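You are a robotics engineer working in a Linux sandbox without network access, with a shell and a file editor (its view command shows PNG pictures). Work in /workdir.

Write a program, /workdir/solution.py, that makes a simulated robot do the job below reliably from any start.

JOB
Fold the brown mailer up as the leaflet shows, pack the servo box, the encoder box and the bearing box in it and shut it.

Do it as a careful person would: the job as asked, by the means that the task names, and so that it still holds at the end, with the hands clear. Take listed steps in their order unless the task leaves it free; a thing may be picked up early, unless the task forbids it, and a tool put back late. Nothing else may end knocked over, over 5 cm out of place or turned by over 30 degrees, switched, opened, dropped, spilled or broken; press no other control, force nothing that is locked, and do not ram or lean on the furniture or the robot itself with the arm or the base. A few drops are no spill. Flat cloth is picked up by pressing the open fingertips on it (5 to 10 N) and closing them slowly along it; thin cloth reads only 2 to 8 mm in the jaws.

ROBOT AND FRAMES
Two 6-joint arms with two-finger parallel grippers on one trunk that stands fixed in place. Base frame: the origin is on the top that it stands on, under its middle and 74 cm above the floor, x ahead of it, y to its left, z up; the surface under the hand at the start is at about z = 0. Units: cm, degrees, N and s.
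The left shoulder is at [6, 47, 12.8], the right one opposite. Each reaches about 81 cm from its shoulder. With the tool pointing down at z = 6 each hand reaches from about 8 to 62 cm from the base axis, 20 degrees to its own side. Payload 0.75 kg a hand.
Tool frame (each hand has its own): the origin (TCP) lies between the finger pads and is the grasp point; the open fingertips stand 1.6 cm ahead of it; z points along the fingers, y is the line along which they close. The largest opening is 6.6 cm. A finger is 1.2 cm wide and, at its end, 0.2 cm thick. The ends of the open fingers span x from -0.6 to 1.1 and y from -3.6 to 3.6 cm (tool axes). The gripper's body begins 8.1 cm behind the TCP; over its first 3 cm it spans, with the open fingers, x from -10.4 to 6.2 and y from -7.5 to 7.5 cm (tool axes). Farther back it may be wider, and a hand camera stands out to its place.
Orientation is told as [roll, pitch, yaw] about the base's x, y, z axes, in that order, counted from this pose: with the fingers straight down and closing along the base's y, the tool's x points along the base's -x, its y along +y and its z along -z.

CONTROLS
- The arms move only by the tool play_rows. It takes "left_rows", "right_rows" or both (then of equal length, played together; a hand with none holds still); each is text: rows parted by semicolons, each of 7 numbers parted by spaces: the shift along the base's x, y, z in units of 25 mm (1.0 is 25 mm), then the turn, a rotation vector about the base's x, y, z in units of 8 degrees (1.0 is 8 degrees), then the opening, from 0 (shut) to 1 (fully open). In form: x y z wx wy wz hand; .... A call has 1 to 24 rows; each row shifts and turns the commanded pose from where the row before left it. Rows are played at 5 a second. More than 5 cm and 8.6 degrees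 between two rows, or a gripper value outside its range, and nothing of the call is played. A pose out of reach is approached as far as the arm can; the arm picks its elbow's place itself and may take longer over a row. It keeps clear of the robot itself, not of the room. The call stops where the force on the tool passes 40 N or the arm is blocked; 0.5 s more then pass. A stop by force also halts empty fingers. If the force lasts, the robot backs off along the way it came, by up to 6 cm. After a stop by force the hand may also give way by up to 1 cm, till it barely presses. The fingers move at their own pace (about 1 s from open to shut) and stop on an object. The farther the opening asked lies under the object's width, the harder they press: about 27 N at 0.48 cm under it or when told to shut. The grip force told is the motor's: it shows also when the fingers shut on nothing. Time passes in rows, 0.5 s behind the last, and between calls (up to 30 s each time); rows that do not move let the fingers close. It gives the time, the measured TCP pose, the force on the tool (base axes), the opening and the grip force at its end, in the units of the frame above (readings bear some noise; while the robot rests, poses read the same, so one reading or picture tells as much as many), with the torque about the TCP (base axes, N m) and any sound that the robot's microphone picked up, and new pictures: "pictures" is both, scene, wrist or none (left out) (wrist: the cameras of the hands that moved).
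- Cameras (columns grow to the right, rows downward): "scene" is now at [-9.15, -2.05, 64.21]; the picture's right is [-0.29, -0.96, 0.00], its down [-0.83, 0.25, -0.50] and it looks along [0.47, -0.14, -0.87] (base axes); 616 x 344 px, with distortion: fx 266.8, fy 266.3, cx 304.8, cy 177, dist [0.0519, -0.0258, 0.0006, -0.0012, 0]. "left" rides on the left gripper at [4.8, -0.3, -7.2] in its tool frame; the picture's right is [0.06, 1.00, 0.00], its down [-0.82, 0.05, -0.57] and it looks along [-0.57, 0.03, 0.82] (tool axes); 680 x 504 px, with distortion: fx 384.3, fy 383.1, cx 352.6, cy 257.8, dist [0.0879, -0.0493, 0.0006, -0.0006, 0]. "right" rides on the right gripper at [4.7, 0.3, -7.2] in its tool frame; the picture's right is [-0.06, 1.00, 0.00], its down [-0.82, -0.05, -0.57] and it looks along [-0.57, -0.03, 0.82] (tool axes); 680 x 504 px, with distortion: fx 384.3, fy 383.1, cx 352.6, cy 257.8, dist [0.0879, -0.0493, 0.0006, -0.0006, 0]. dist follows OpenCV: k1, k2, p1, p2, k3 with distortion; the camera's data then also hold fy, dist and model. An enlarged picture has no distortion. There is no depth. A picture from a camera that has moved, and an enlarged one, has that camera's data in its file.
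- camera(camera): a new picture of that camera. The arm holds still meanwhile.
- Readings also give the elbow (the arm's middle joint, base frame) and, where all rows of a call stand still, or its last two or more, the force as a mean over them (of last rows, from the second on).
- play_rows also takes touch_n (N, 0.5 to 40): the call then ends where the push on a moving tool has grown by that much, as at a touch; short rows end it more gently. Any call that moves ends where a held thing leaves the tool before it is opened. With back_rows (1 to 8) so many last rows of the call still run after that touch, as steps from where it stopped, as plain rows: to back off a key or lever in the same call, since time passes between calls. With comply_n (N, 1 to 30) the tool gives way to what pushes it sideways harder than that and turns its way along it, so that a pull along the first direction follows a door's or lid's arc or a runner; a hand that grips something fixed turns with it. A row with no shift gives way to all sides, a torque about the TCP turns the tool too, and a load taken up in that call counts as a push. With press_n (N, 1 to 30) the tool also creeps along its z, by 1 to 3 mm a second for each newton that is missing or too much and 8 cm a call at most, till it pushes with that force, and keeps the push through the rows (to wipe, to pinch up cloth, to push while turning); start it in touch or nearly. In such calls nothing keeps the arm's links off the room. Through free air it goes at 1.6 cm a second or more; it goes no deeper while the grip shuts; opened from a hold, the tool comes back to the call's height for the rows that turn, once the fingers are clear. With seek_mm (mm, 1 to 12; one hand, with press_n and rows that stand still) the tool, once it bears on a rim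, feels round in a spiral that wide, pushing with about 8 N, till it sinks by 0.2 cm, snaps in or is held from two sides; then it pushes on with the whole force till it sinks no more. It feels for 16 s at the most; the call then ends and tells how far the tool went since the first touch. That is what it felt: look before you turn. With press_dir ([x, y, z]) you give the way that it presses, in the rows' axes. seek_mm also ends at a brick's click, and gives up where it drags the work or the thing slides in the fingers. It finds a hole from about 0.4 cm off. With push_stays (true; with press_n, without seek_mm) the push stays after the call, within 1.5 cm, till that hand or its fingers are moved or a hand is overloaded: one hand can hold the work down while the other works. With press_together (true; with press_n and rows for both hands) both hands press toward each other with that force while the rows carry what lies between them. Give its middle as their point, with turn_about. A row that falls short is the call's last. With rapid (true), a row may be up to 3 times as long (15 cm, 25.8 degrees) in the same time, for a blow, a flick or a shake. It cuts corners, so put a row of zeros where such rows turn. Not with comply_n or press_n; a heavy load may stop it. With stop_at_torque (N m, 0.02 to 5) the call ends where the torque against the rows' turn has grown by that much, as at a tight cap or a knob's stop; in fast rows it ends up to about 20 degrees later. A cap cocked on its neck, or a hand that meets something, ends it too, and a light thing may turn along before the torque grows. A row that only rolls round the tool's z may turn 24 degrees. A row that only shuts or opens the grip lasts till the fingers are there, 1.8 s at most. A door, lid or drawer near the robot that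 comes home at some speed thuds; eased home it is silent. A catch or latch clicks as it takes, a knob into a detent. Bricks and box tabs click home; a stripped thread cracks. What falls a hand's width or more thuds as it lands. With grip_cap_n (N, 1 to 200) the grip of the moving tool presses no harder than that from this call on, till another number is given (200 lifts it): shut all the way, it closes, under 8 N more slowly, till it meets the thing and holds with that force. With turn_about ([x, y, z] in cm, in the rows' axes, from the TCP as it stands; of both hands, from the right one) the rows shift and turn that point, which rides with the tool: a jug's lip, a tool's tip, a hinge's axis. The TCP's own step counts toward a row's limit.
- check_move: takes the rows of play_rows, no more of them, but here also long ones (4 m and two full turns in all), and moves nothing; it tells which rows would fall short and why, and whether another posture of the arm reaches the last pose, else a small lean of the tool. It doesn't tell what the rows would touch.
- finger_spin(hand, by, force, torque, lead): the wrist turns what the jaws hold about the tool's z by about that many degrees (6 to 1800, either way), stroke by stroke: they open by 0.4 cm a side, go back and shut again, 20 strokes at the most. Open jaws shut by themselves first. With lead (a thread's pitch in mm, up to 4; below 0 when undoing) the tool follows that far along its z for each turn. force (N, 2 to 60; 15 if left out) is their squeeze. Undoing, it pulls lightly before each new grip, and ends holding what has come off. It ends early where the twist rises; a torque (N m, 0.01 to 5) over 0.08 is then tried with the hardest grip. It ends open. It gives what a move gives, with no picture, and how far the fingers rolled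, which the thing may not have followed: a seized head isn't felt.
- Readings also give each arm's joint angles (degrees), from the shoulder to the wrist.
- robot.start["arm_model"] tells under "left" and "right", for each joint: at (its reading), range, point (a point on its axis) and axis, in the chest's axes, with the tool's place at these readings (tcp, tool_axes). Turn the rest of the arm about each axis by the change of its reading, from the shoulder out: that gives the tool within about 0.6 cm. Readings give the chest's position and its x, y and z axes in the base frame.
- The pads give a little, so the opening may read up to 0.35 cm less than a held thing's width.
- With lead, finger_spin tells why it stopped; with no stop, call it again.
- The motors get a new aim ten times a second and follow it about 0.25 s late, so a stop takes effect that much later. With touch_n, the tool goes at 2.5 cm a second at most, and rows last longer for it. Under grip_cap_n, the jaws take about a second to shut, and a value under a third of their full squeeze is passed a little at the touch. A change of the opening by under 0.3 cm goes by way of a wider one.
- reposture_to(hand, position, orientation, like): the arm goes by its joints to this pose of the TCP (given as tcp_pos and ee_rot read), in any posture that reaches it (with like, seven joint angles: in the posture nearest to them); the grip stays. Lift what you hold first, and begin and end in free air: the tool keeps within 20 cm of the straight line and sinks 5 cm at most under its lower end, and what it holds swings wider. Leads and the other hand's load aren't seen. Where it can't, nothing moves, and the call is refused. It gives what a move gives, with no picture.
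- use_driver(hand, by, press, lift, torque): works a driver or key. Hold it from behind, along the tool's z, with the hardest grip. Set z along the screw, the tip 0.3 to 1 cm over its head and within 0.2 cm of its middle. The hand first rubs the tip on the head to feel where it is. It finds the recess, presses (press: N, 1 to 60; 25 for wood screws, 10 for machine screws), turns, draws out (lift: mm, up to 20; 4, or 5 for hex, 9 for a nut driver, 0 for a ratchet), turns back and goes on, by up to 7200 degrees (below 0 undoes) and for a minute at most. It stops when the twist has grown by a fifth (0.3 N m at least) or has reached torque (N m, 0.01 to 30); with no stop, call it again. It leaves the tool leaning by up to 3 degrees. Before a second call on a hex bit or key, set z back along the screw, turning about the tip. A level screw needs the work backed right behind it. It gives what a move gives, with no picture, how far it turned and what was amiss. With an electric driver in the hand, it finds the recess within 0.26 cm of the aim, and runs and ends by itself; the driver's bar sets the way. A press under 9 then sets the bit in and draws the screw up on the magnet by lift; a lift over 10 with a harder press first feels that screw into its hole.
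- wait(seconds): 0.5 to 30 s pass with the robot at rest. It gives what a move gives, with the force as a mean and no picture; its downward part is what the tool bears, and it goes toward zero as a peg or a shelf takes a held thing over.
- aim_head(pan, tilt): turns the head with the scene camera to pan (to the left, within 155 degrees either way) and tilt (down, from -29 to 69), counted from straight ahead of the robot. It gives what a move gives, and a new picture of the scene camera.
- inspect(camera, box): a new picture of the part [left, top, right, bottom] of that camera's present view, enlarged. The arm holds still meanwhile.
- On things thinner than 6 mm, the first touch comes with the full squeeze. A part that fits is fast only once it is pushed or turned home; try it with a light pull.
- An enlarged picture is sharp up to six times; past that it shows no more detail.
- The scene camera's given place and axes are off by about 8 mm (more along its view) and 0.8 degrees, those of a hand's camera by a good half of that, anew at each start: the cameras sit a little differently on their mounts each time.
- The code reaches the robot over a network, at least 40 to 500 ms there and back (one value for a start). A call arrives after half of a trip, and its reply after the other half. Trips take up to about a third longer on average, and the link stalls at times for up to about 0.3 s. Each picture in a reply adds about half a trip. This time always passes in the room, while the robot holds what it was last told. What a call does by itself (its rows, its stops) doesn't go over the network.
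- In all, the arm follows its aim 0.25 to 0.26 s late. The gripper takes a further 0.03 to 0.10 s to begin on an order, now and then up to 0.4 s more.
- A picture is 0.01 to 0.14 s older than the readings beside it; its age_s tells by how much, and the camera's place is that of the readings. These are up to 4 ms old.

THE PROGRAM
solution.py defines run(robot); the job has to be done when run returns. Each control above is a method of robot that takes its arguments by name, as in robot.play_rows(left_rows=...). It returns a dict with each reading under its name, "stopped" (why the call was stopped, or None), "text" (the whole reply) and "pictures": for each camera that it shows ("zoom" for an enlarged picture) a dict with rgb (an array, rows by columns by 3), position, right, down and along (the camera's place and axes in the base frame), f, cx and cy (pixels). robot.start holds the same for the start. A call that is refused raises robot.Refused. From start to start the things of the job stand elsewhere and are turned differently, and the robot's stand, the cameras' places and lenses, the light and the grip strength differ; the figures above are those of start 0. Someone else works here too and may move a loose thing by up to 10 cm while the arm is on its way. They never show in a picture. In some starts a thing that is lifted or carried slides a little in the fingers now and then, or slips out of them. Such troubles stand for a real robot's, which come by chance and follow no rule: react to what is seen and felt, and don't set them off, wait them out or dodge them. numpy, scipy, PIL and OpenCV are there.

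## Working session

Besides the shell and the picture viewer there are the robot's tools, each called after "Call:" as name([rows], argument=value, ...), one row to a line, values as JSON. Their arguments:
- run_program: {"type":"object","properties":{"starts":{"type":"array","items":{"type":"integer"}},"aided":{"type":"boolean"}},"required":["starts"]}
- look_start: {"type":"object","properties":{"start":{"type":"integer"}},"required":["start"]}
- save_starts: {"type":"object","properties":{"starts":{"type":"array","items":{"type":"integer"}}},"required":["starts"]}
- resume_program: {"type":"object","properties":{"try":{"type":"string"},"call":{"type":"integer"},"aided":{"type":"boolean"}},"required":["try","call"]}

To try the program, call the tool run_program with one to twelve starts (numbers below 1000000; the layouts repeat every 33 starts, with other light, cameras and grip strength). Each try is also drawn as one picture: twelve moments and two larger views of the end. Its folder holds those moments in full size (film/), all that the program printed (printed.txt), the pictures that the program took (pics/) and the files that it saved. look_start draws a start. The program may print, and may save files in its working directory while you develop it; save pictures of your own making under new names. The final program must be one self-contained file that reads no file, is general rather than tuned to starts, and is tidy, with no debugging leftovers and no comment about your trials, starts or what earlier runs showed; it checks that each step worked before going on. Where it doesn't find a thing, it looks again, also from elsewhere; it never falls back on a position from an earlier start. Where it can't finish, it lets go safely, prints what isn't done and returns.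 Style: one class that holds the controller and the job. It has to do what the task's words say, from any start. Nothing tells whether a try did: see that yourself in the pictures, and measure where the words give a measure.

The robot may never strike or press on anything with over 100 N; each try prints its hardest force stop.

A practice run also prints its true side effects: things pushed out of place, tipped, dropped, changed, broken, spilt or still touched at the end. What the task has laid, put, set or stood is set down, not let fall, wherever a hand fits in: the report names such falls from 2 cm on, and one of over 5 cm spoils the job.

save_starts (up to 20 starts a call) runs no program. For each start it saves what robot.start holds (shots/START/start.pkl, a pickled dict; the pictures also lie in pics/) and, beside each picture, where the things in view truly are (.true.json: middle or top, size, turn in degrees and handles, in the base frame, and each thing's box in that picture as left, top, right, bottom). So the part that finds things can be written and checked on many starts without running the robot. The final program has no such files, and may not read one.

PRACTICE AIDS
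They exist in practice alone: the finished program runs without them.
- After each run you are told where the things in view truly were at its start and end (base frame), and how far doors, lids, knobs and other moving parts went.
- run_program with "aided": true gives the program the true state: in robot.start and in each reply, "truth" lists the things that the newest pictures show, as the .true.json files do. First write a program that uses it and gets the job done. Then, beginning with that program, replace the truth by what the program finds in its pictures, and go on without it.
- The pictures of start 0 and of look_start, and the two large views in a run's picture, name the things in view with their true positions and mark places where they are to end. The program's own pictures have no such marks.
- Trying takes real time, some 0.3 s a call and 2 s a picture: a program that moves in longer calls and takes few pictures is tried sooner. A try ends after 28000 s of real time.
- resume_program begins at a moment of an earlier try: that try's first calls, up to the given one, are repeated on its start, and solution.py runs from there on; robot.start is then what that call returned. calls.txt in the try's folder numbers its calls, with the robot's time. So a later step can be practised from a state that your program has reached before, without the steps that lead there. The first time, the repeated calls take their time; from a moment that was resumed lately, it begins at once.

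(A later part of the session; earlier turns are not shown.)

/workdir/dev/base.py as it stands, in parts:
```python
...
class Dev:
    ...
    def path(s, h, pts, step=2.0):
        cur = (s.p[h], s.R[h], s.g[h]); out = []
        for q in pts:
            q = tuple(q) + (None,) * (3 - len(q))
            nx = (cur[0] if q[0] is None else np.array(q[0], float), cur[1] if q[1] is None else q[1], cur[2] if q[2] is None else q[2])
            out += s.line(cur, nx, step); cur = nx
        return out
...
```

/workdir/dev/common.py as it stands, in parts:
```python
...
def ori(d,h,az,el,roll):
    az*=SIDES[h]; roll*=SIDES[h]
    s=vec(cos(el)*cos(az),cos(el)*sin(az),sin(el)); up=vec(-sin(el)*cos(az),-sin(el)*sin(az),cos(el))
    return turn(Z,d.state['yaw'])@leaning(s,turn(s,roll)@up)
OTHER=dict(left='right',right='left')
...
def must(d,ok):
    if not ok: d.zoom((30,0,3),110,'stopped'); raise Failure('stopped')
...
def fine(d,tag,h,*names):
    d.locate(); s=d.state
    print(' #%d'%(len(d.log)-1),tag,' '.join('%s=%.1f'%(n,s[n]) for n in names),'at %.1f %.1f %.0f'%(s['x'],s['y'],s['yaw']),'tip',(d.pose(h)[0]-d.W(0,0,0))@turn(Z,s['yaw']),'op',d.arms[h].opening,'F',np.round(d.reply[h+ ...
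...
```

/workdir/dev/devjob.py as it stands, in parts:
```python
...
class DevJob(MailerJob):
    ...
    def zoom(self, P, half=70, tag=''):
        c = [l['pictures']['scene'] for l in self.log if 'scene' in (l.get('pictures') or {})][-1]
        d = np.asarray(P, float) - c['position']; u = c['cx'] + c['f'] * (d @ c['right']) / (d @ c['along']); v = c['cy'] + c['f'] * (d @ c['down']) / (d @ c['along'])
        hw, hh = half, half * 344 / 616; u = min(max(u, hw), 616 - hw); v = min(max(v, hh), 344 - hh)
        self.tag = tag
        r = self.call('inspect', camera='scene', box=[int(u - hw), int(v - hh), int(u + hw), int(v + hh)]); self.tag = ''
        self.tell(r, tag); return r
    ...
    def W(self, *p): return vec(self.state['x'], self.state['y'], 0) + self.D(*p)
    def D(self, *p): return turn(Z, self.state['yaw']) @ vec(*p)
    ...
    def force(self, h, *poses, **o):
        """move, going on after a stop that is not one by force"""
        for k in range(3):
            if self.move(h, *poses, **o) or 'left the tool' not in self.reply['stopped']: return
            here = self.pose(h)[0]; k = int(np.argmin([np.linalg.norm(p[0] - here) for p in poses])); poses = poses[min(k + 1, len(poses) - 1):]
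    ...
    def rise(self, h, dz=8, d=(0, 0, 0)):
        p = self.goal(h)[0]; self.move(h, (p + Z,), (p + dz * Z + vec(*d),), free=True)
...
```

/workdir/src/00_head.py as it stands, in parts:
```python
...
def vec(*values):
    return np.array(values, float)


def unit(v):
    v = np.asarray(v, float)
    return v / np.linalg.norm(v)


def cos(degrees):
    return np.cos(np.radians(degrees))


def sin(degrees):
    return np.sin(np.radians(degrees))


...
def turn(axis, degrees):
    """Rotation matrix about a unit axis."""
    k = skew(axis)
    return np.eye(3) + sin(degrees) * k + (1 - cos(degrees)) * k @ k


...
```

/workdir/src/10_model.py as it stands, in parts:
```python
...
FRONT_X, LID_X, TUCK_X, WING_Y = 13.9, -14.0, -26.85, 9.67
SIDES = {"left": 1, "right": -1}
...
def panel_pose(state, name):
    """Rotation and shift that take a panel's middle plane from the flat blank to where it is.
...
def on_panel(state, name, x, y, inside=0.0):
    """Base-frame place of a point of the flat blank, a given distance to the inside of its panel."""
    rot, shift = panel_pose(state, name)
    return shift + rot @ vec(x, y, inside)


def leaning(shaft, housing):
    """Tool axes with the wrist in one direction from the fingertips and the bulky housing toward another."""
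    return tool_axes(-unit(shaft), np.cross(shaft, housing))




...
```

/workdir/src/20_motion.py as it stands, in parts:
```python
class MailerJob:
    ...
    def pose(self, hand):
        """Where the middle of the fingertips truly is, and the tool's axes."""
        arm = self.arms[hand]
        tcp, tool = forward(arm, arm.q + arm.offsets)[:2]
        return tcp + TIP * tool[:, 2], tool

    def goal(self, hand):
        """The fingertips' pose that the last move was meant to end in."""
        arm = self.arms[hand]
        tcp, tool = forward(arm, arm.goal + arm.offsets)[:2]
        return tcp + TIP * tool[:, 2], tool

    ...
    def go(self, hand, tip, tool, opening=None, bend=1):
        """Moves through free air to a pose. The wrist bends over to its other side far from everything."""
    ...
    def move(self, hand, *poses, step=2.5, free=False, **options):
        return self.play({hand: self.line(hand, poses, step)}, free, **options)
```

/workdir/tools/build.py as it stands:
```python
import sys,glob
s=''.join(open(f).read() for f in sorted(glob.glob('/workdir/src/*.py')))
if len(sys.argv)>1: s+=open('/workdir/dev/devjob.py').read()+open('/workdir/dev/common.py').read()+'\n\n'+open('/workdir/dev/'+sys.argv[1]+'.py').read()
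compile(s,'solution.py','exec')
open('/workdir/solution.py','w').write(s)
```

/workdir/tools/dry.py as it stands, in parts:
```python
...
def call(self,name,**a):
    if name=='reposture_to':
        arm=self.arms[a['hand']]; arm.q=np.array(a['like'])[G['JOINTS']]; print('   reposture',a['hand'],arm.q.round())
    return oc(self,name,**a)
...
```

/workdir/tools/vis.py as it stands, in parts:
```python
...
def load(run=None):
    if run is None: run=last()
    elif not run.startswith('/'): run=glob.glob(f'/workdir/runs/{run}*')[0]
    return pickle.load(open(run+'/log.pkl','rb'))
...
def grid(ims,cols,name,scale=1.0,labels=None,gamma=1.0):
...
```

Call:
resume_program(try="051_start1", call=523, aided=true)

```text
start 1: the program ran to its end; ended at 1043 s after 38 calls; force stops 1, the hardest at 42 N; side effects: none; picture: runs/052_start1/film.png
truly, at the start (base frame, cm): brown mailer middle [19.6, -4.1, 0.2], turned 90.0 degrees; servo box middle [28.1, -50.8, 0.9], turned 49.0 degrees; brown mailer inside top [19.2, -4.2, 0.3], turned 90.0 degrees; encoder box middle [31.8, 18.3, 0.8], turned 112.0 degrees; bearing box middle [1.8, 20.1, 0.8], turned 39.0 degrees; brown mailer right front ear middle [29.6, 9.4, 0.2], turned to -0.0 degrees (shut 90.0, open 0.0); brown mailer right outer wall middle [19.4, 10.4, 0.2], turned to -0.0 degrees (shut 90.0, open 0.0); brown mailer front wall middle [29.8, -4.1, 0.2], turned to 0.0 degrees (shut 90.0, open 0.0); brown mailer right wall top middle [19.4, 14.3, 0.2], turned to 0.0 degrees (shut 90.0, open 0.0); brown mailer left front ear middle [29.8, -17.6, 0.2], turned to -0.0 degrees (shut 90.0, open 0.0); brown mailer right inner wall middle [19.4, 18.3, 0.2], turned to 0.0 degrees (shut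 90.0, open 0.0); brown mailer left inner wall middle [19.7, -26.6, 0.2], turned to 0.0 degrees (shut 90.0, open 0.0); brown mailer left wall top middle [19.7, -22.6, 0.2], turned to 0.0 degrees (shut 90.0, open 0.0); brown mailer left outer wall middle [19.7, -18.6, 0.2], turned to 0.0 degrees (shut 90.0, open 0.0); brown mailer right back ear middle [9.3, 9.3, 0.2], turned to 0.0 degrees (shut 90.0, open 0.0); brown mailer back wall middle [9.2, -4.2, 0.2], turned to -0.0 degrees (shut 90.0, open 0.0)
truly, at the end (base frame, cm): brown mailer back wall middle [15.0, 1.5, 3.8], turned to 91.0 degrees (shut 90.0, open 0.0); brown mailer tuck flap middle [26.0, 1.4, 16.9], turned to 69.3 degrees (shut 90.0, open 0.0); brown mailer lid middle [19.0, 1.5, 12.7], turned to 35.6 degrees (shut 90.0, open 0.0); brown mailer right inner wall middle [21.8, 11.6, 4.0], turned to 98.5 degrees (shut 90.0, open 0.0); brown mailer right wall top middle [21.8, 11.9, 7.5], turned to 80.9 degrees (shut 90.0, open 0.0); brown mailer left inner wall middle [21.4, -8.7, 3.9], turned to 92.2 degrees (shut 90.0, open 0.0); brown mailer right outer wall middle [21.8, 12.3, 3.8], turned to 89.7 degrees (shut 90.0, open 0.0); brown mailer right lid wing middle [21.4, 11.2, 11.1], turned to 88.6 degrees (shut 90.0, open 0.0); brown mailer left wall top middle [21.4, -9.1, 7.5], turned to 87.2 degrees (shut 90.0, open 0.0); brown mailer left outer wall middle [21.4, -9.4, 3.8], turned to 89.6 degrees (shut 90.0, open 0.0); brown mailer left lid wing middle [21.0, -8.2, 11.1], turned to 91.6 degrees (shut 90.0, open 0.0); leaflet middle [-27.5, -2.3, 13.3], turned 96.0 degrees
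truly, parts that move: brown mailer right front ear turns from 90 (shut) to 0 (open) degrees: -0 at the start, -0 to -0 on the way, -0 at the end; brown mailer right outer wall turns from 90 (shut) to 0 (open) degrees: -0 at the start, -0 to 89.7 on the way, 89.7 at the end; brown mailer front wall turns from 90 (shut) to 0 (open) degrees: 0 at the start, 0 to 89.5 on the way, 89.5 at the end; brown mailer right wall top turns from 90 (shut) to 0 (open) degrees: 0 at the start, 0 to 80.9 on the way, 80.9 at the end; brown mailer left front ear turns from 90 (shut) to 0 (open) degrees: -0 at the start, -0 to -0 on the way, -0 at the end; brown mailer right inner wall turns from 90 (shut) to 0 (open) degrees: 0 at the start, 0 to 98.5 on the way, 98.5 at the end; brown mailer left inner wall turns from 90 (shut) to 0 (open) degrees: 0 at the start, 0 to 92.2 on the way, 92.2 at the end; brown mailer left wall top turns from 90 (shut) to 0 (open) degrees: 0 at the start, 0 to 87.2 on the way, 87.2 at the end
uck=91.9 back=91.1 left wing=88.2 right wing=91.7 at 21.3 0.5 -1 tip [-1.39  0.09 18.49] op 6.59 F [0. 1. 9.]
    err [ 0.05 -0.19 -0.22] bias [ 0.04 -0.13 -0.15]
 #536 35 lid=28.3 tuck=105.5 back=91.0 left wing=88.2 right wing=91.7 at 21.3 0.4 -1 tip [ 0.7  -0.02 15.15] op 6.58 F [1. 3. 8.]
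    err [-0.13  0.02 -0.16] bias [-0.06 -0.12 -0.26]
 #538 48 lid=39.4 tuck=114.3 back=91.0 left wing=88.2 right wing=91.7 at 21.3 0.4 -1 tip [ 1.35  0.   12.88] op 6.58 F [ -6. -12.   2.]
    err [-0.16  0.   -0.35] bias [-0.17 -0.12 -0.51]
 #540 55 lid=46.8 tuck=117.5 back=91.0 left wing=88.4 right wing=91.7 at 21.3 0.4 -1 tip [ 1.61  0.05 11.55] op 6.58 F [ -7. -15.   2.]
    err [-0.06 -0.05 -0.18] bias [-0.21 -0.16 -0.63]
  #541 55 Linner=98 Llidwing=88 Louter=90 Lwalltop=81 Rinner=92 Rlidwing=92 Rwalltop=87 back=91 front=90 lid=47 tuckflap=117 ([21.3, 0.4, 0.2], 89.0, 0)
 #543 61 lid=56.6 tuck=115.4 back=91.0 left wing=88.6 right wing=91.7 at 21.3 0.4 -1 tip [ 2.1   0.05 10.44] op 6.58 F [ 3.  3. 11.]
    err [-0.26 -0.05 -0.17] bias [-0.39 -0.19 -0.75]
 #545 66 lid=65.3 tuck=118.6 back=91.1 left wing=88.8 right wing=91.7 at 21.3 0.5 -1 tip [ 1.98 -0.01  9.19] op 6.58 F [ -9. -16.   3.]
    err [ 0.31 -0.09  0.15] bias [-0.18 -0.26 -0.64]
  #546 66 Linner=98 Llidwing=89 Louter=90 Lwalltop=81 Rinner=92 Rlidwing=92 Rwalltop=87 back=91 front=90 lid=65 tuckflap=118 ([21.3, 0.5, 0.2], 89.0, 0)
 #548 72 lid=61.2 tuck=114.5 back=91.1 left wing=88.7 right wing=91.7 at 21.7 0.6 -1 tip [ 2.02 -0.01 10.38] op 6.58 F [ 6. 14.  5.]
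 #550 82 lid=60.6 tuck=111.7 back=91.1 left wing=88.7 right wing=91.7 at 21.9 0.8 -1 tip [ 1.95 -0.01 11.29] op 6.59 F [ 4.  9. 13.]
STOP 551 stopped in row 2 (right hand): the force on the tool passed its limit at 42 N (the readings are
 #552 93 lid=58.8 tuck=109.0 back=91.1 left wing=88.6 right wing=91.7 at 22.2 1.4 -1 tip [ 1.89 -0.09 11.84] op 6.59 F [-2. -6. -1.]
 #554 down lid=59.9 tuck=105.8 back=91.1 left wing=88.6 right wing=91.7 at 22.2 1.4 -1 tip [ 2.03 -0.06 11.78] op 6.59 F [ 2.  1. 18.]
  #555 down Linner=98 Llidwing=89 Louter=90 Lwalltop=81 Rinner=92 Rlidwing=92 Router=90 Rwalltop=87 back=91 front=90 lid=60 tuckflap=106 ([22.2, 1.4, 0.2], 89.0, 0)
 #559 free lid=35.6 tuck=69.3 back=91.0 left wing=88.6 right wing=91.6 at 21.6 1.4 -1 tip [ 2.43 -0.07 21.35] op 6.58 F [ -4. -14.  -8.]
  #561 end Linner=98 Llidwing=89 Louter=90 Lwalltop=81 Rinner=92 Rlidwing=92 Router=90 Rwalltop=87 back=91 lid=36 tuckflap=69 ([21.6, 1.4, 0.2], 89.0, 0)
```

```bash
cd /workdir
cat >> dev/common.py <<'E'
def corner(st,h,th,tau,sig=None,op=None,w=4.3,a=4.3,lean=14,keep='B',y=0):
    sg=SIDES[h]; s=dict(st,back=90,lid=th,tuck=tau); T=turn(Z,st['yaw'])
    A=on_panel(s,'lid',TUCK_X+a,y,-.25); B=on_panel(s,'tuck',TUCK_X-w,y,-.25)
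    c=unit(B-A) if sig is None else T@vec(sin(sig),0,-cos(sig)); op=min(6.6,np.linalg.norm(B-A)) if op is None else op
    up=np.cross(c,T[:,1]); sh=cos(lean)*up+sin(lean)*sg*T[:,1]
    return (B-op/2*c if keep=='B' else A+op/2*c),leaning(sh,-sg*T[:,1]),op
def contacts(d,h):
    p,R=d.pose(h); c=R[:,1]*np.sign(R[:,1]@d.D(1,0,0))*d.arms[h].opening/2; out=[]
    for n,P in (('lid',p-c),('tuck',p+c)):
        rot,sh=panel_pose(d.state,n); q=(P-sh)@rot; out+=[abs(q[0]-TUCK_X),-q[2]]
    print('      a %.1f off %.2f  w %.1f off %.2f'%tuple(out))
def shut(d,h):
    o=OTHER[h]; sg=SIDES[o]; names=('lid','tuck','left wing','right wing')
    R=ori(d,o,122,26,95); p=d.W(-7.1,0,4.5)
    must(d,d.go(o,p+d.D(-3.5,sg*12,3),R,0)); must(d,d.move(o,(p+d.D(-2,sg*3,0),),(p+d.D(-1.2,0,0),),free=True)); must(d,d.move(o,(p,),step=.4)); fine(d,'backstop',o,*names)
    st=dict(d.state); t0=st['tuck']; C=lambda *a,**k:corner(st,h,*a,**k)
    p,R,op=C(st['lid'],t0,90,6.6); must(d,d.go(h,p+4.5*Z,R,op)); must(d,d.move(h,(p+2*Z,),free=True)); bias=np.zeros(3)
    for tag,P in (('20',[C(0,t0,90,6.6),C(4,70,90,6.6),C(8,78,90,6.6),C(14,85,90,6.6),C(20,90,90,6.6)]),('40',[C(27,93,90,6.6),C(35,95,90,6.6),C(42,97,89,6.6)]),
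                  ('50',[C(45,102),C(48,110),C(50,116)]),('57',[C(54,117),C(57,117)]),('66',[C(61,117),C(66,114)]),
                  ('76',[C(68,110,66,6.6,keep='A'),C(71,105,78,6.6,keep='A'),C(76,100,88,6.6,keep='A')]),('93',[C(85,95,96,6.6,keep='A'),C(93,90,100,6.6,keep='A')])):
        d.force(h,*[(t+bias,R,op) for t,R,op in P],step=.6); err=P[-1][0]-d.pose(h)[0]; bias=bias+.6*err; fine(d,tag,h,*names); contacts(d,h); print('      err',err)
        if tag in ('57','76'): d.zoom(d.W(0,0,9),90,tag)
    d.force(h,(d.goal(h)[0]-.5*Z,),step=.3); fine(d,'down',h,*names);  d.zoom(d.W(0,0,7),90,'down')
    d.call('wait',seconds=20); d.move(h,(d.goal(h)[0]+3*Z,),step=.3); d.rise(h,8); fine(d,'free',h,*names); d.call('wait',seconds=30); d.zoom(d.W(0,0,7),90,'end')
E
python3 tools/build.py e34; python3 tools/dry.py 051 523 | grep -E 'WARN|Error|Fail' | cut -c1-150
```

```text
  WARN right reach 55 q5min 86 jump 4 [ 77.  15.  59.   6.  92. -12.] [14. -0. 29.]
```

Call:
resume_program(try="051_start1", call=523, aided=true)

```text
start 1: the program ran to its end; ended at 1055 s after 36 calls; force stops 0; side effects: none; picture: runs/053_start1/film.png
truly, at the start (base frame, cm): brown mailer middle [19.6, -4.1, 0.2], turned 90.0 degrees; servo box middle [28.1, -50.8, 0.9], turned 49.0 degrees; brown mailer inside top [19.2, -4.2, 0.3], turned 90.0 degrees; encoder box middle [31.8, 18.3, 0.8], turned 112.0 degrees; bearing box middle [1.8, 20.1, 0.8], turned 39.0 degrees; brown mailer right front ear middle [29.6, 9.4, 0.2], turned to -0.0 degrees (shut 90.0, open 0.0); brown mailer right outer wall middle [19.4, 10.4, 0.2], turned to -0.0 degrees (shut 90.0, open 0.0); brown mailer front wall middle [29.8, -4.1, 0.2], turned to 0.0 degrees (shut 90.0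, open 0.0); brown mailer right wall top middle [19.4, 14.3, 0.2], turned to 0.0 degrees (shut 90.0, open 0.0); brown mailer left front ear middle [29.8, -17.6, 0.2], turned to -0.0 degrees (shut 90.0, open 0.0); brown mailer right inner wall middle [19.4, 18.3, 0.2], turned to 0.0 degrees (shut 90.0, open 0.0); brown mailer left inner wall middle [19.7, -26.6, 0.2], turned to 0.0 degrees (shut 90.0, open 0.0); brown mailer left wall top middle [19.7, -22.6, 0.2], turned to 0.0 degrees (shut 90.0, open 0.0); brown mailer left outer wall middle [19.7, -18.6, 0.2], turned to 0.0 degrees (shut 90.0, open 0.0); brown mailer right back ear middle [9.3, 9.3, 0.2], turned to 0.0 degrees (shut 90.0, open 0.0); brown mailer back wall middle [9.2, -4.2, 0.2], turned to -0.0 degrees (shut 90.0, open 0.0)
truly, at the end (base frame, cm): brown mailer middle [21.4, 0.5, 0.2], turned 88.0 degrees; bearing box middle [22.1, 5.8, 1.1], turned 179.0 degrees; brown mailer back wall middle [14.8, 0.7, 3.8], turned to 91.1 degrees (shut 90.0, open 0.0); brown mailer lid middle [21.4, 0.5, 7.2], turned to 91.0 degrees (shut 90.0, open 0.0); brown mailer right lid wing middle [21.6, 10.2, 4.5], turned to 89.2 degrees (shut 90.0, open 0.0); brown mailer right inner wall middle [21.7, 10.6, 4.0], turned to 98.5 degrees (shut 90.0, open 0.0); brown mailer right wall top middle [21.7, 11.0, 7.5], turned to 80.9 degrees (shut 90.0, open 0.0); brown mailer right outer wall middle [21.7, 11.3, 3.8], turned to 89.7 degrees (shut 90.0, open 0.0); brown mailer left lid wing middle [21.1, -9.1, 4.5], turned to 91.7 degrees (shut 90.0, open 0.0); brown mailer left inner wall middle [21.1, -9.7, 3.9], turned to 92.2 degrees (shut 90.0, open 0.0); brown mailer left wall top middle [21.1, -10.0, 7.5], turned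 to 87.2 degrees (shut 90.0, open 0.0); brown mailer left outer wall middle [21.1, -10.4, 3.8], turned to 89.6 degrees (shut 90.0, open 0.0); brown mailer tuck flap middle [27.8, 0.3, 3.7], turned to 88.7 degrees (shut 90.0, open 0.0); brown mailer front wall middle [28.1, 0.3, 3.8], turned to 89.3 degrees (shut 90.0, open 0.0); brown mailer right front ear middle [25.4, 10.9, 3.7], turned to 89.6 degrees (shut 90.0, open 0.0); leaflet middle [-27.5, -2.3, 13.3], turned 96.0 degrees
truly, parts that move: brown mailer right front ear turns from 90 (shut) to 0 (open) degrees: -0 at the start, -0 to 89.6 on the way, 89.6 at the end; brown mailer right outer wall turns from 90 (shut) to 0 (open) degrees: -0 at the start, -0 to 89.7 on the way, 89.7 at the end; brown mailer front wall turns from 90 (shut) to 0 (open) degrees: 0 at the start, 0 to 89.5 on the way, 89.3 at the end; brown mailer right wall top turns from 90 (shut) to 0 (open) degrees: 0 at the start, 0 to 80.9 on the way, 80.9 at the end; brown mailer left front ear turns from 90 (shut) to 0 (open) degrees: -0 at the start, -0 to 89.6 on the way, 89.6 at the end; brown mailer right inner wall turns from 90 (shut) to 0 (open) degrees: 0 at the start, 0 to 98.5 on the way, 98.5 at the end; brown mailer left inner wall turns from 90 (shut) to 0 (open) degrees: 0 at the start, 0 to 92.2 on the way, 92.2 at the end; brown mailer left wall top turns from 90 (shut) to 0 (open) degrees: 0 at the start, 0 to 87.2 on the way, 87.2 at the end
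8.57] op 6.56 F [-0.  2.  8.]
      a 1.9 off 2.39  w 3.7 off 0.55
      err [ 0.01 -0.23 -0.23]
 #536 40 lid=37.2 tuck=101.7 left wing=88.2 right wing=91.7 at 21.1 0.5 -1 tip [ 1.59 -0.01 14.17] op 6.6 F [1. 2. 9.]
      a 4.6 off 0.37  w 4.9 off 0.42
      err [-0.04 -0.09 -0.14]
 #538 50 lid=49.0 tuck=113.9 left wing=88.4 right wing=91.7 at 21.1 0.4 -1 tip [ 2.32 -0.01 12.45] op 5.28 F [ -8. -13.  -0.]
      a 4.3 off 0.36  w 4.3 off 0.31
      err [-0.31  0.02 -0.03]
STOP 539 stopped in row 3 (right hand): the held thing left the tool; the commanded pose is now the meas
STOP 540 stopped in row 2 (right hand): the held thing left the tool; the commanded pose is now the meas
STOP 541 stopped in row 1 (right hand): the held thing left the tool; the commanded pose is now the meas
 #542 57 lid=57.3 tuck=118.3 left wing=88.6 right wing=91.7 at 20.9 0.3 -2 tip [ 2.77 -0.02 11.21] op 4.93 F [5. 5. 2.]
      a 4.3 off 0.33  w 4.1 off 0.35
      err [-0.07  0.17  0.1 ]
  #543 57 Lfrontear=90 Linner=98 Llidwing=89 Louter=90 Lwalltop=81 Rfrontear=90 Rinner=92 Rlidwing=92 Rwalltop=87 back=91 front=90 lid=57 tuckflap=118 ([20.9, 0.3, 0.2], 88.0, 0)
 #545 66 lid=65.0 tuck=118.3 left wing=88.8 right wing=91.7 at 21.0 0.4 -2 tip [ 2.99 -0.05  9.76] op 5.14 F [-10. -12.   1.]
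      a 4.7 off 0.38  w 4.3 off 0.24
      err [0.22 0.1  0.05]
 #547 76 lid=73.7 tuck=101.8 left wing=88.9 right wing=91.7 at 21.1 0.5 -2 tip [4.45 0.11 9.96] op 6.62 F [ 9. 16.  2.]
      a 4.8 off 0.48  w 1.1 off 1.80
      err [ 0.33 -0.14 -0.26]
  #548 76 Lfrontear=90 Linner=98 Llidwing=89 Louter=90 Lwalltop=81 Rfrontear=90 Rinner=92 Rlidwing=92 Rwalltop=87 back=91 front=90 lid=74 tuckflap=102 ([21.1, 0.5, 0.2], 88.0, 0)
 #550 93 lid=91.0 tuck=88.7 left wing=88.9 right wing=91.7 at 21.3 0.4 -2 tip [4.66 0.24 8.31] op 6.62 F [ 4. 10.  3.]
      a 5.0 off 0.51  w 1.9 off 1.56
      err [ 0.18 -0.17 -0.44]
 #552 down lid=91.0 tuck=88.7 left wing=88.9 right wing=91.7 at 21.4 0.6 -2 tip [4.64 0.17 8.27] op 6.62 F [-2. -1. 21.]
  #553 down Lfrontear=90 Linner=98 Llidwing=89 Louter=90 Lwalltop=81 Rfrontear=90 Rinner=92 Rlidwing=92 Rwalltop=87 back=91 front=89 lid=91 tuckflap=89 ([21.4, 0.6, 0.2], 88.0, 0)
 #557 free lid=91.0 tuck=88.7 left wing=89.2 right wing=91.7 at 21.4 0.5 -2 tip [ 4.79 -0.39 17.97] op 6.62 F [ 1.  2. -8.]
  #559 end Lfrontear=90 Linner=98 Llidwing=89 Louter=90 Lwalltop=81 Rinner=92 Rlidwing=92 Router=90 Rwalltop=87 back=91 front=89 lid=91 tuckflap=89 ([21.4, 0.5, 0.2], 88.0, 0)
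```

```bash
cd /workdir
python3 - <<'E'
import cv2
im=cv2.imread('/workdir/runs/053_start1/film.png'); print(im.shape)
cv2.imwrite('/workdir/view/p.png',cv2.resize(im,None,fx=0.75,fy=0.75,interpolation=cv2.INTER_AREA))
E
```

```text
(1000, 1280, 3)
```

View /workdir/view/p.png

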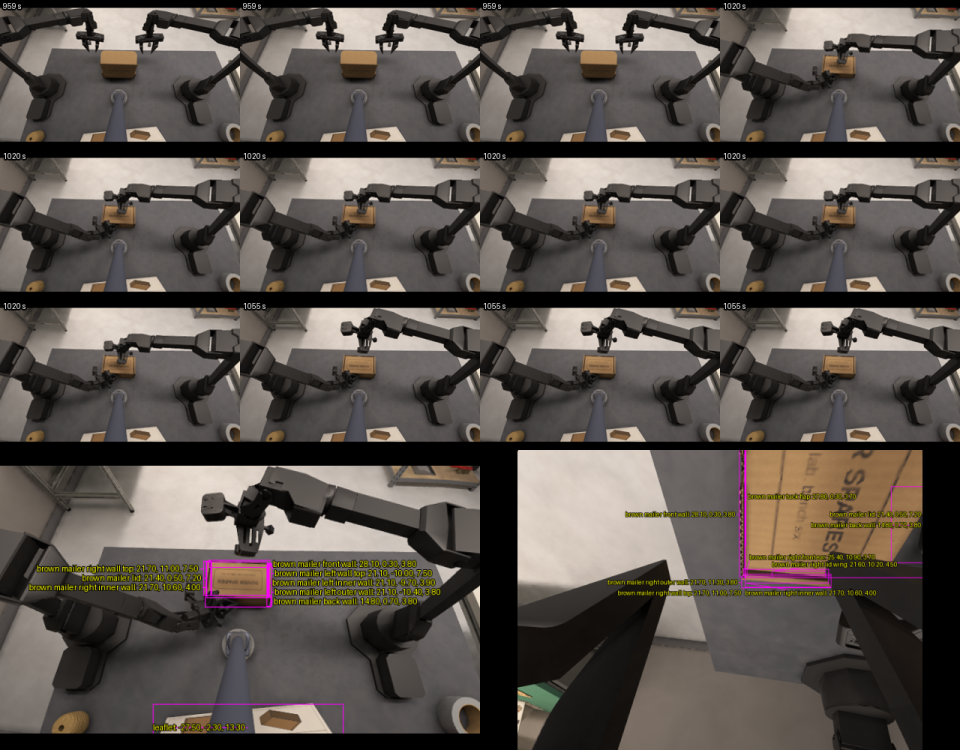

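```bash
cd /workdir; cat dev/model.py | tail -8; python3 - <<'E'
import sys; sys.path.insert(0,'tools')
from vis import *
import json
ims=[];lab=[]
for s in range(20):
    d=pickle.load(open(f'shots/{s}/start.pkl','rb')); ims.append(d['pictures']['scene']['rgb']); lab.append(s)
    T=json.load(open(glob.glob(f'shots/{s}/pics/*scene.true.json')[0])); T=T if isinstance(T,list) else T.get('things',T)
    print(s,[(t['name'][:5],t['centre'][:2],t['yaw'],t.get('size')) for t in T if t['name'] in('brown mailer','servo box','encoder box','bearing box')],np.round(d['pictures']['scene']['position'],1))
grid(ims,4,'p',0.62,lab)
E
```

```text
        L=np.linalg.norm(b-a)
        if L<1.2: continue
        n=int(max(1,(L-0.6)/step)); t=(b-a)/L
        for s in np.linspace(0.3,L-0.3,n+2)[1:-1]: P.append(a+t*s); N.append([t[1],-t[0]])
    return np.array(P),np.array(N)
def brown(rgb):
    f=cv2.GaussianBlur(rgb.astype(np.float32),(0,0),0.8)
    return f[...,0]-f[...,2]
0 [('brown', [16.5, -6.5], 65.0, [21.6, 13.3, 0.3]), ('servo', [24.3, -42.4], 20.0, [6.2, 4.4, 1.7]), ('encod', [29.3, 23.5], -157.0, [7.0, 4.0, 1.6]), ('beari', [12.9, 20.9], 94.0, [5.6, 3.4, 1.6])] [-9.2 -2.  64.2]
1 [('brown', [19.6, -4.1], 90.0, [21.6, 13.3, 0.3]), ('servo', [28.1, -50.8], 49.0, [6.2, 4.4, 1.7]), ('encod', [31.8, 18.3], 112.0, [7.0, 4.0, 1.6]), ('beari', [1.8, 20.1], 39.0, [5.6, 3.4, 1.6])] [-10.2  -1.3  63.3]
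2 [('brown', [22.1, -9.5], 90.0, [21.6, 13.3, 0.3]), ('servo', [24.8, -49.2], -103.0, [6.2, 4.4, 1.7]), ('encod', [10.1, 16.5], -176.0, [7.0, 4.0, 1.6]), ('beari', [30.8, 25.7], 0.0, [5.6, 3.4, 1.6])] [-9.8 -1.4 63.5]
3 [('brown', [26.9, -11.2], 112.0, [21.6, 13.3, 0.3]), ('servo', [20.1, -45.0], -133.0, [6.2, 4.4, 1.7]), ('encod', [22.8, 25.1], -129.0, [7.0, 4.0, 1.6]), ('beari', [10.3, 32.3], -127.0, [5.6, 3.4, 1.6])] [-9.2 -0.4 63.9]
4 [('brown', [22.0, -3.1], 85.0, [21.6, 13.3, 0.3]), ('servo', [19.5, -35.8], -45.0, [6.2, 4.4, 1.7]), ('encod', [18.9, 27.8], 60.0, [7.0, 4.0, 1.6]), ('beari', [26.8, 29.1], -69.0, [5.6, 3.4, 1.6])] [-10.2  -1.5  63.2]
5 [('brown', [27.7, -6.7], 103.0, [21.6, 13.3, 0.3]), ('servo', [21.3, -42.9], 14.0, [6.2, 4.4, 1.7]), ('encod', [32.6, 23.6], -113.0, [7.0, 4.0, 1.6]), ('beari', [18.4, 30.7], 174.0, [5.6, 3.4, 1.6])] [-9.1 -0.6 64. ]
6 [('brown', [21.2, -9.5], 98.0, [21.6, 13.3, 0.3]), ('servo', [27.6, -53.1], -153.0, [6.2, 4.4, 1.7]), ('encod', [6.2, 29.9], -47.0, [7.0, 4.0, 1.6]), ('beari', [28.4, 28.7], 19.0, [5.6, 3.4, 1.6])] [-10.   -1.8  63.5]
7 [('brown', [14.7, 15.3], 107.0, [21.6, 13.3, 0.3]), ('servo', [24.1, -34.7], 23.0, [6.2, 4.4, 1.7]), ('encod', [26.7, 40.9], -166.0, [7.0, 4.0, 1.6]), ('beari', [31.2, 25.5], 90.0, [5.6, 3.4, 1.6])] [-9.3 -1.1 63.9]
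8 [('brown', [17.5, -5.9], 123.0, [21.6, 13.3, 0.3]), ('servo', [30.2, -42.6], -100.0, [6.2, 4.4, 1.7]), ('encod', [31.8, 28.2], -5.0, [7.0, 4.0, 1.6]), ('beari', [14.2, 22.1], 93.0, [5.6, 3.4, 1.6])] [-10.1  -1.2  63.3]
9 [('brown', [20.0, -5.8], 78.0, [21.6, 13.3, 0.3]), ('servo', [23.4, -52.2], 113.0, [6.2, 4.4, 1.7]), ('encod', [9.1, 20.8], 119.0, [7.0, 4.0, 1.6]), ('beari', [20.6, 28.7], 130.0, [5.6, 3.4, 1.6])] [-9.8 -1.4 63.5]
10 [('brown', [16.7, -12.8], 75.0, [21.6, 13.3, 0.3]), ('servo', [20.8, -47.6], 126.0, [6.2, 4.4, 1.7]), ('encod', [24.7, 35.5], 27.0, [7.0, 4.0, 1.6]), ('beari', [17.0, 21.7], -72.0, [5.6, 3.4, 1.6])] [-8.8 -1.4 64.4]
11 [('brown', [17.3, 0.4], 59.0, [21.6, 13.3, 0.3]), ('servo', [21.1, -35.5], 94.0, [6.2, 4.4, 1.7]), ('encod', [19.8, 27.8], -87.0, [7.0, 4.0, 1.6]), ('beari', [11.0, 34.3], -148.0, [5.6, 3.4, 1.6])] [-10.    0.   63.2]
12 [('brown', [20.4, -1.0], 108.0, [21.6, 13.3, 0.3]), ('servo', [33.0, -41.7], -100.0, [6.2, 4.4, 1.7]), ('encod', [15.7, 33.7], 175.0, [7.0, 4.0, 1.6]), ('beari', [27.2, 25.8], -157.0, [5.6, 3.4, 1.6])] [-8.3 -0.1 64.8]
13 [('brown', [16.5, -9.0], 94.0, [21.6, 13.3, 0.3]), ('servo', [21.6, -51.0], 49.0, [6.2, 4.4, 1.7]), ('encod', [24.3, 34.1], 85.0, [7.0, 4.0, 1.6]), ('beari', [16.9, 25.1], 107.0, [5.6, 3.4, 1.6])] [-9.8 -2.  63.6]
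14 [('brown', [19.3, -6.4], 83.0, [21.6, 13.3, 0.3]), ('servo', [24.8, -43.6], -92.0, [6.2, 4.4, 1.7]), ('encod', [24.1, 33.7], -10.0, [7.0, 4.0, 1.6]), ('beari', [34.9, 18.8], -24.0, [5.6, 3.4, 1.6])] [-8.2  0.5 65. ]
15 [('brown', [22.5, -2.3], 123.0, [21.6, 13.3, 0.3]), ('servo', [5.5, -31.3], -37.0, [6.2, 4.4, 1.7]), ('encod', [23.6, 26.5], 69.0, [7.0, 4.0, 1.6]), ('beari', [1.9, 24.3], -77.0, [5.6, 3.4, 1.6])] [-9.2  0.2 63.9]
16 [('brown', [20.8, -14.1], 105.0, [21.6, 13.3, 0.3]), ('servo', [22.9, -50.8], 110.0, [6.2, 4.4, 1.7]), ('encod', [33.4, 31.6], -3.0, [7.0, 4.0, 1.6]), ('beari', [8.8, 31.3], 82.0, [5.6, 3.4, 1.6])] [-10.   -2.2  63.6]
17 [('brown', [23.9, -3.4], 91.0, [21.6, 13.3, 0.3]), ('servo', [27.7, -38.9], 1.0, [6.2, 4.4, 1.7]), ('encod', [18.7, 30.0], 54.0, [7.0, 4.0, 1.6]), ('beari', [6.1, 19.1], -124.0, [5.6, 3.4, 1.6])] [-9.2 -0.9 63.9]
18 [('brown', [21.1, -5.9], 108.0, [21.6, 13.3, 0.3]), ('servo', [21.4, -45.8], -12.0, [6.2, 4.4, 1.7]), ('encod', [22.3, 29.8], 150.0, [7.0, 4.0, 1.6]), ('beari', [3.5, 23.1], -82.0, [5.6, 3.4, 1.6])] [-8.5  0.6 64.6]
19 [('brown', [28.1, -13.4], 82.0, [21.6, 13.3, 0.3]), ('servo', [20.9, -46.4], -125.0, [6.2, 4.4, 1.7]), ('encod', [31.9, 26.4], 67.0, [7.0, 4.0, 1.6]), ('beari', [10.1, 20.5], 117.0, [5.6, 3.4, 1.6])] [-8.3 -0.6 64.8]
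```

View /workdir/view/p.png

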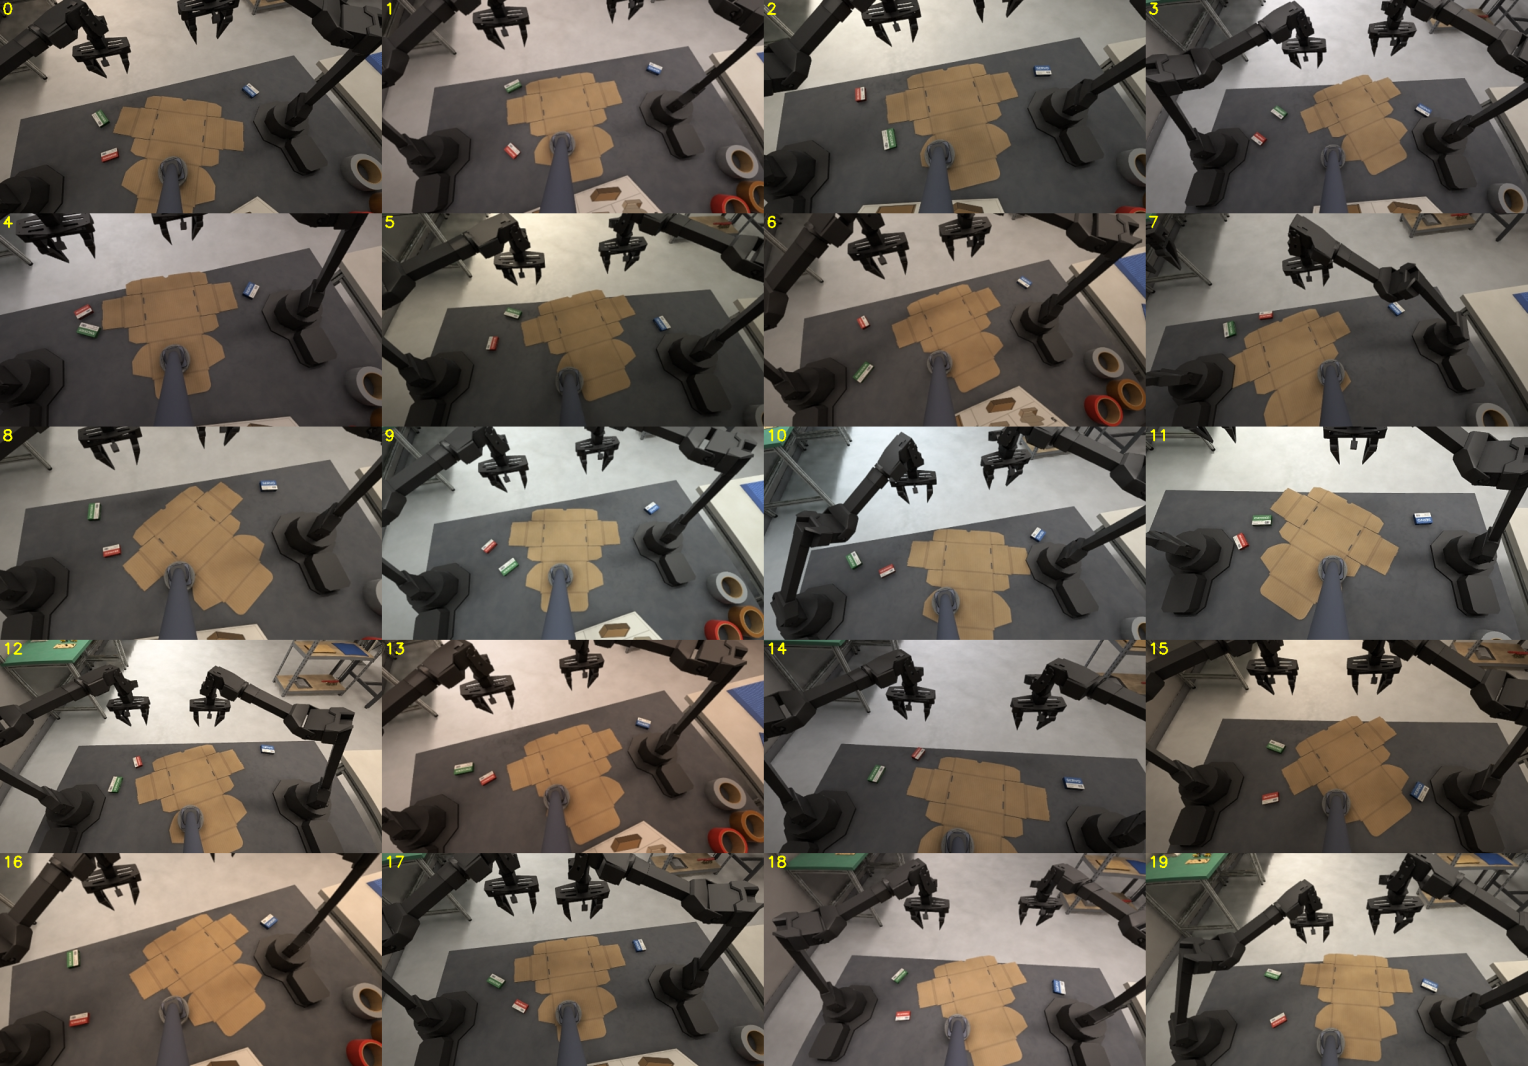

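```bash
cd /workdir; python3 - <<'E'
import sys; sys.path.insert(0,'tools')
from vis import *
ims=[];lab=[]
def add(run,k):
    L=load(run)
    while not (L[k].get('pictures')): k-=1
    for n,p in L[k]['pictures'].items():
        im=p['rgb']; print(run,k,n,im.shape,{a:b for a,b in p.items() if a!='rgb'} if len(ims)<1 else '')
        f=cv2.GaussianBlur(im.astype(np.float32),(0,0),1); c=(f[...,0]-f[...,2])/(f.sum(2)+20)
        im=cv2.resize(im,(680,im.shape[0]*680//im.shape[1]))[:384]; c=cv2.resize(c,(680,c.shape[0]*680//c.shape[1]))[:384]
        ims.append(im); lab.append(f'{run} {k}'); ims.append(np.repeat(np.clip(c*800,0,255).astype(np.uint8)[...,None],3,2)); lab.append('')
for r,k in (('039',132),('041',215),('045',289),('049',469),('051',523),('053',559)): add(r,k)
grid(ims,4,'p',0.62,lab)
E
cat dev/e5.py | head -30; ls runs | tr '\n' ' '; du -sh runs
```

```text
039 132 zoom (346, 616, 3) {'position': array([-10.04,  -0.  ,  63.23]), 'right': array([ 0., -1.,  0.]), 'down': array([-0.93, -0.  , -0.36]), 'along': array([ 0.36,  0.  , -0.93]), 'f': 497.3, 'cx': 300.8, 'cy': 302.5, 'age_s': 0.027}
041 215 zoom (346, 616, 3) 
045 289 zoom (346, 616, 3) 
049 469 zoom (346, 616, 3) 
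051 523 zoom (346, 616, 3) 
053 559 zoom (346, 616, 3) 
def run(robot):
    d = DevJob(robot)
    d.arms['left'].offsets=vec(.06,.26,-.1,-.72,.45,.95); d.arms['right'].offsets=vec(1.18,.36,-.07,-3.24,-.42,.67)
    try:
        r=d.call('aim_head',pan=0,tilt=69)
        R=tool_axes([0.15,.6,-1],Y)
        d.move('right',([14.5,-2,6],R,0),free=True)
        d.move('right',([14.5,-2,1],),free=True)
        d.move('right',([14.5,-2,-0.9],),step=0.4); r=d.zoom((26,0,3),90)
        xh=[t['centre'][0] for t in r['truth'] if t['name']=='brown mailer'][0]+6.65
        R=tool_axes([-sin(10),0,-cos(10)],X); off=R@vec(0,3.3,0)
        P=lambda x,z:(vec(xh+x,-1,z)-off,)
        d.move('left',(P(9,5)[0],R),free=True)
        d.move('left',P(8.2,1.5),free=True)
        d.move('left',P(7.9,0.7),step=0.3,free=True)
        d.move('left',P(7.7,-0.1),step=0.15); d.show('left'); d.move('left',P(7.6,-0.3),P(6.3,-0.3),P(5.5,-0.3),step=0.15); d.show('left')
        d.move('left',P(5.5,0.4),step=0.15); d.show('left'); d.zoom((30,0,0),50,tag='up0'); d.move('left',P(5.5,0.8),step=0.15); d.show('left'); d.zoom((30,0,0),50,tag='up1'); d.move('left',P(5.7,1.6),step=0.15)
        r=d.zoom((26,0,3),90,tag='up'); d.show('left')
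        if max(t.get('now',0) for t in r['truth'])<3: return
        d.move('left',P(6.0,2.8),P(5.0,3.8),step=0.3)
        d.zoom((26,0,3),90,tag='up')
        for x in (4.5,2.2,0.2,-1.3,-3,-4.5):
            z=min(4.5,np.sqrt(max(5.6**2-x*x,0))) if x<0 else 4.2
            d.move('left',P(x,z),step=0.5); d.zoom((26,0,3),90,tag=f'held {x}')
            d.move('left',P(max(x,-1),4.3),P(min(x+5,8),4.2),step=1); d.zoom((26,0,3),90,tag='free')
        d.call('wait',seconds=30); d.zoom((26,0,3),90,tag='30s')
        d.call('wait',seconds=30);d.call('wait',seconds=30); d.zoom((26,0,3),90,tag='90s')
    finally: d.save()
002_start1 003_start1 004_start1 006_start3 007_start1 008_start1 009_start1 010_start1 010_start17 011_start1 012_start1 013_start1 014_start1 015_start1 016_start1 017_start1 018_start1 019_start1 020_start1 021_start1 022_start1 023_start1 024_start1 025_start1 026_start1 027_start1 028_start1 029_start1 030_start1 031_start1 032_start1 033_start1 034_start1 035_start1 036_start1 037_start1 038_start1 039_start1 040_start1 041_start1 042_start1 043_start1 044_start1 045_start1 046_start1 047_start1 048_start1 049_start1 050_start1 051_start1 052_start1 053_start1 956M	runs
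```

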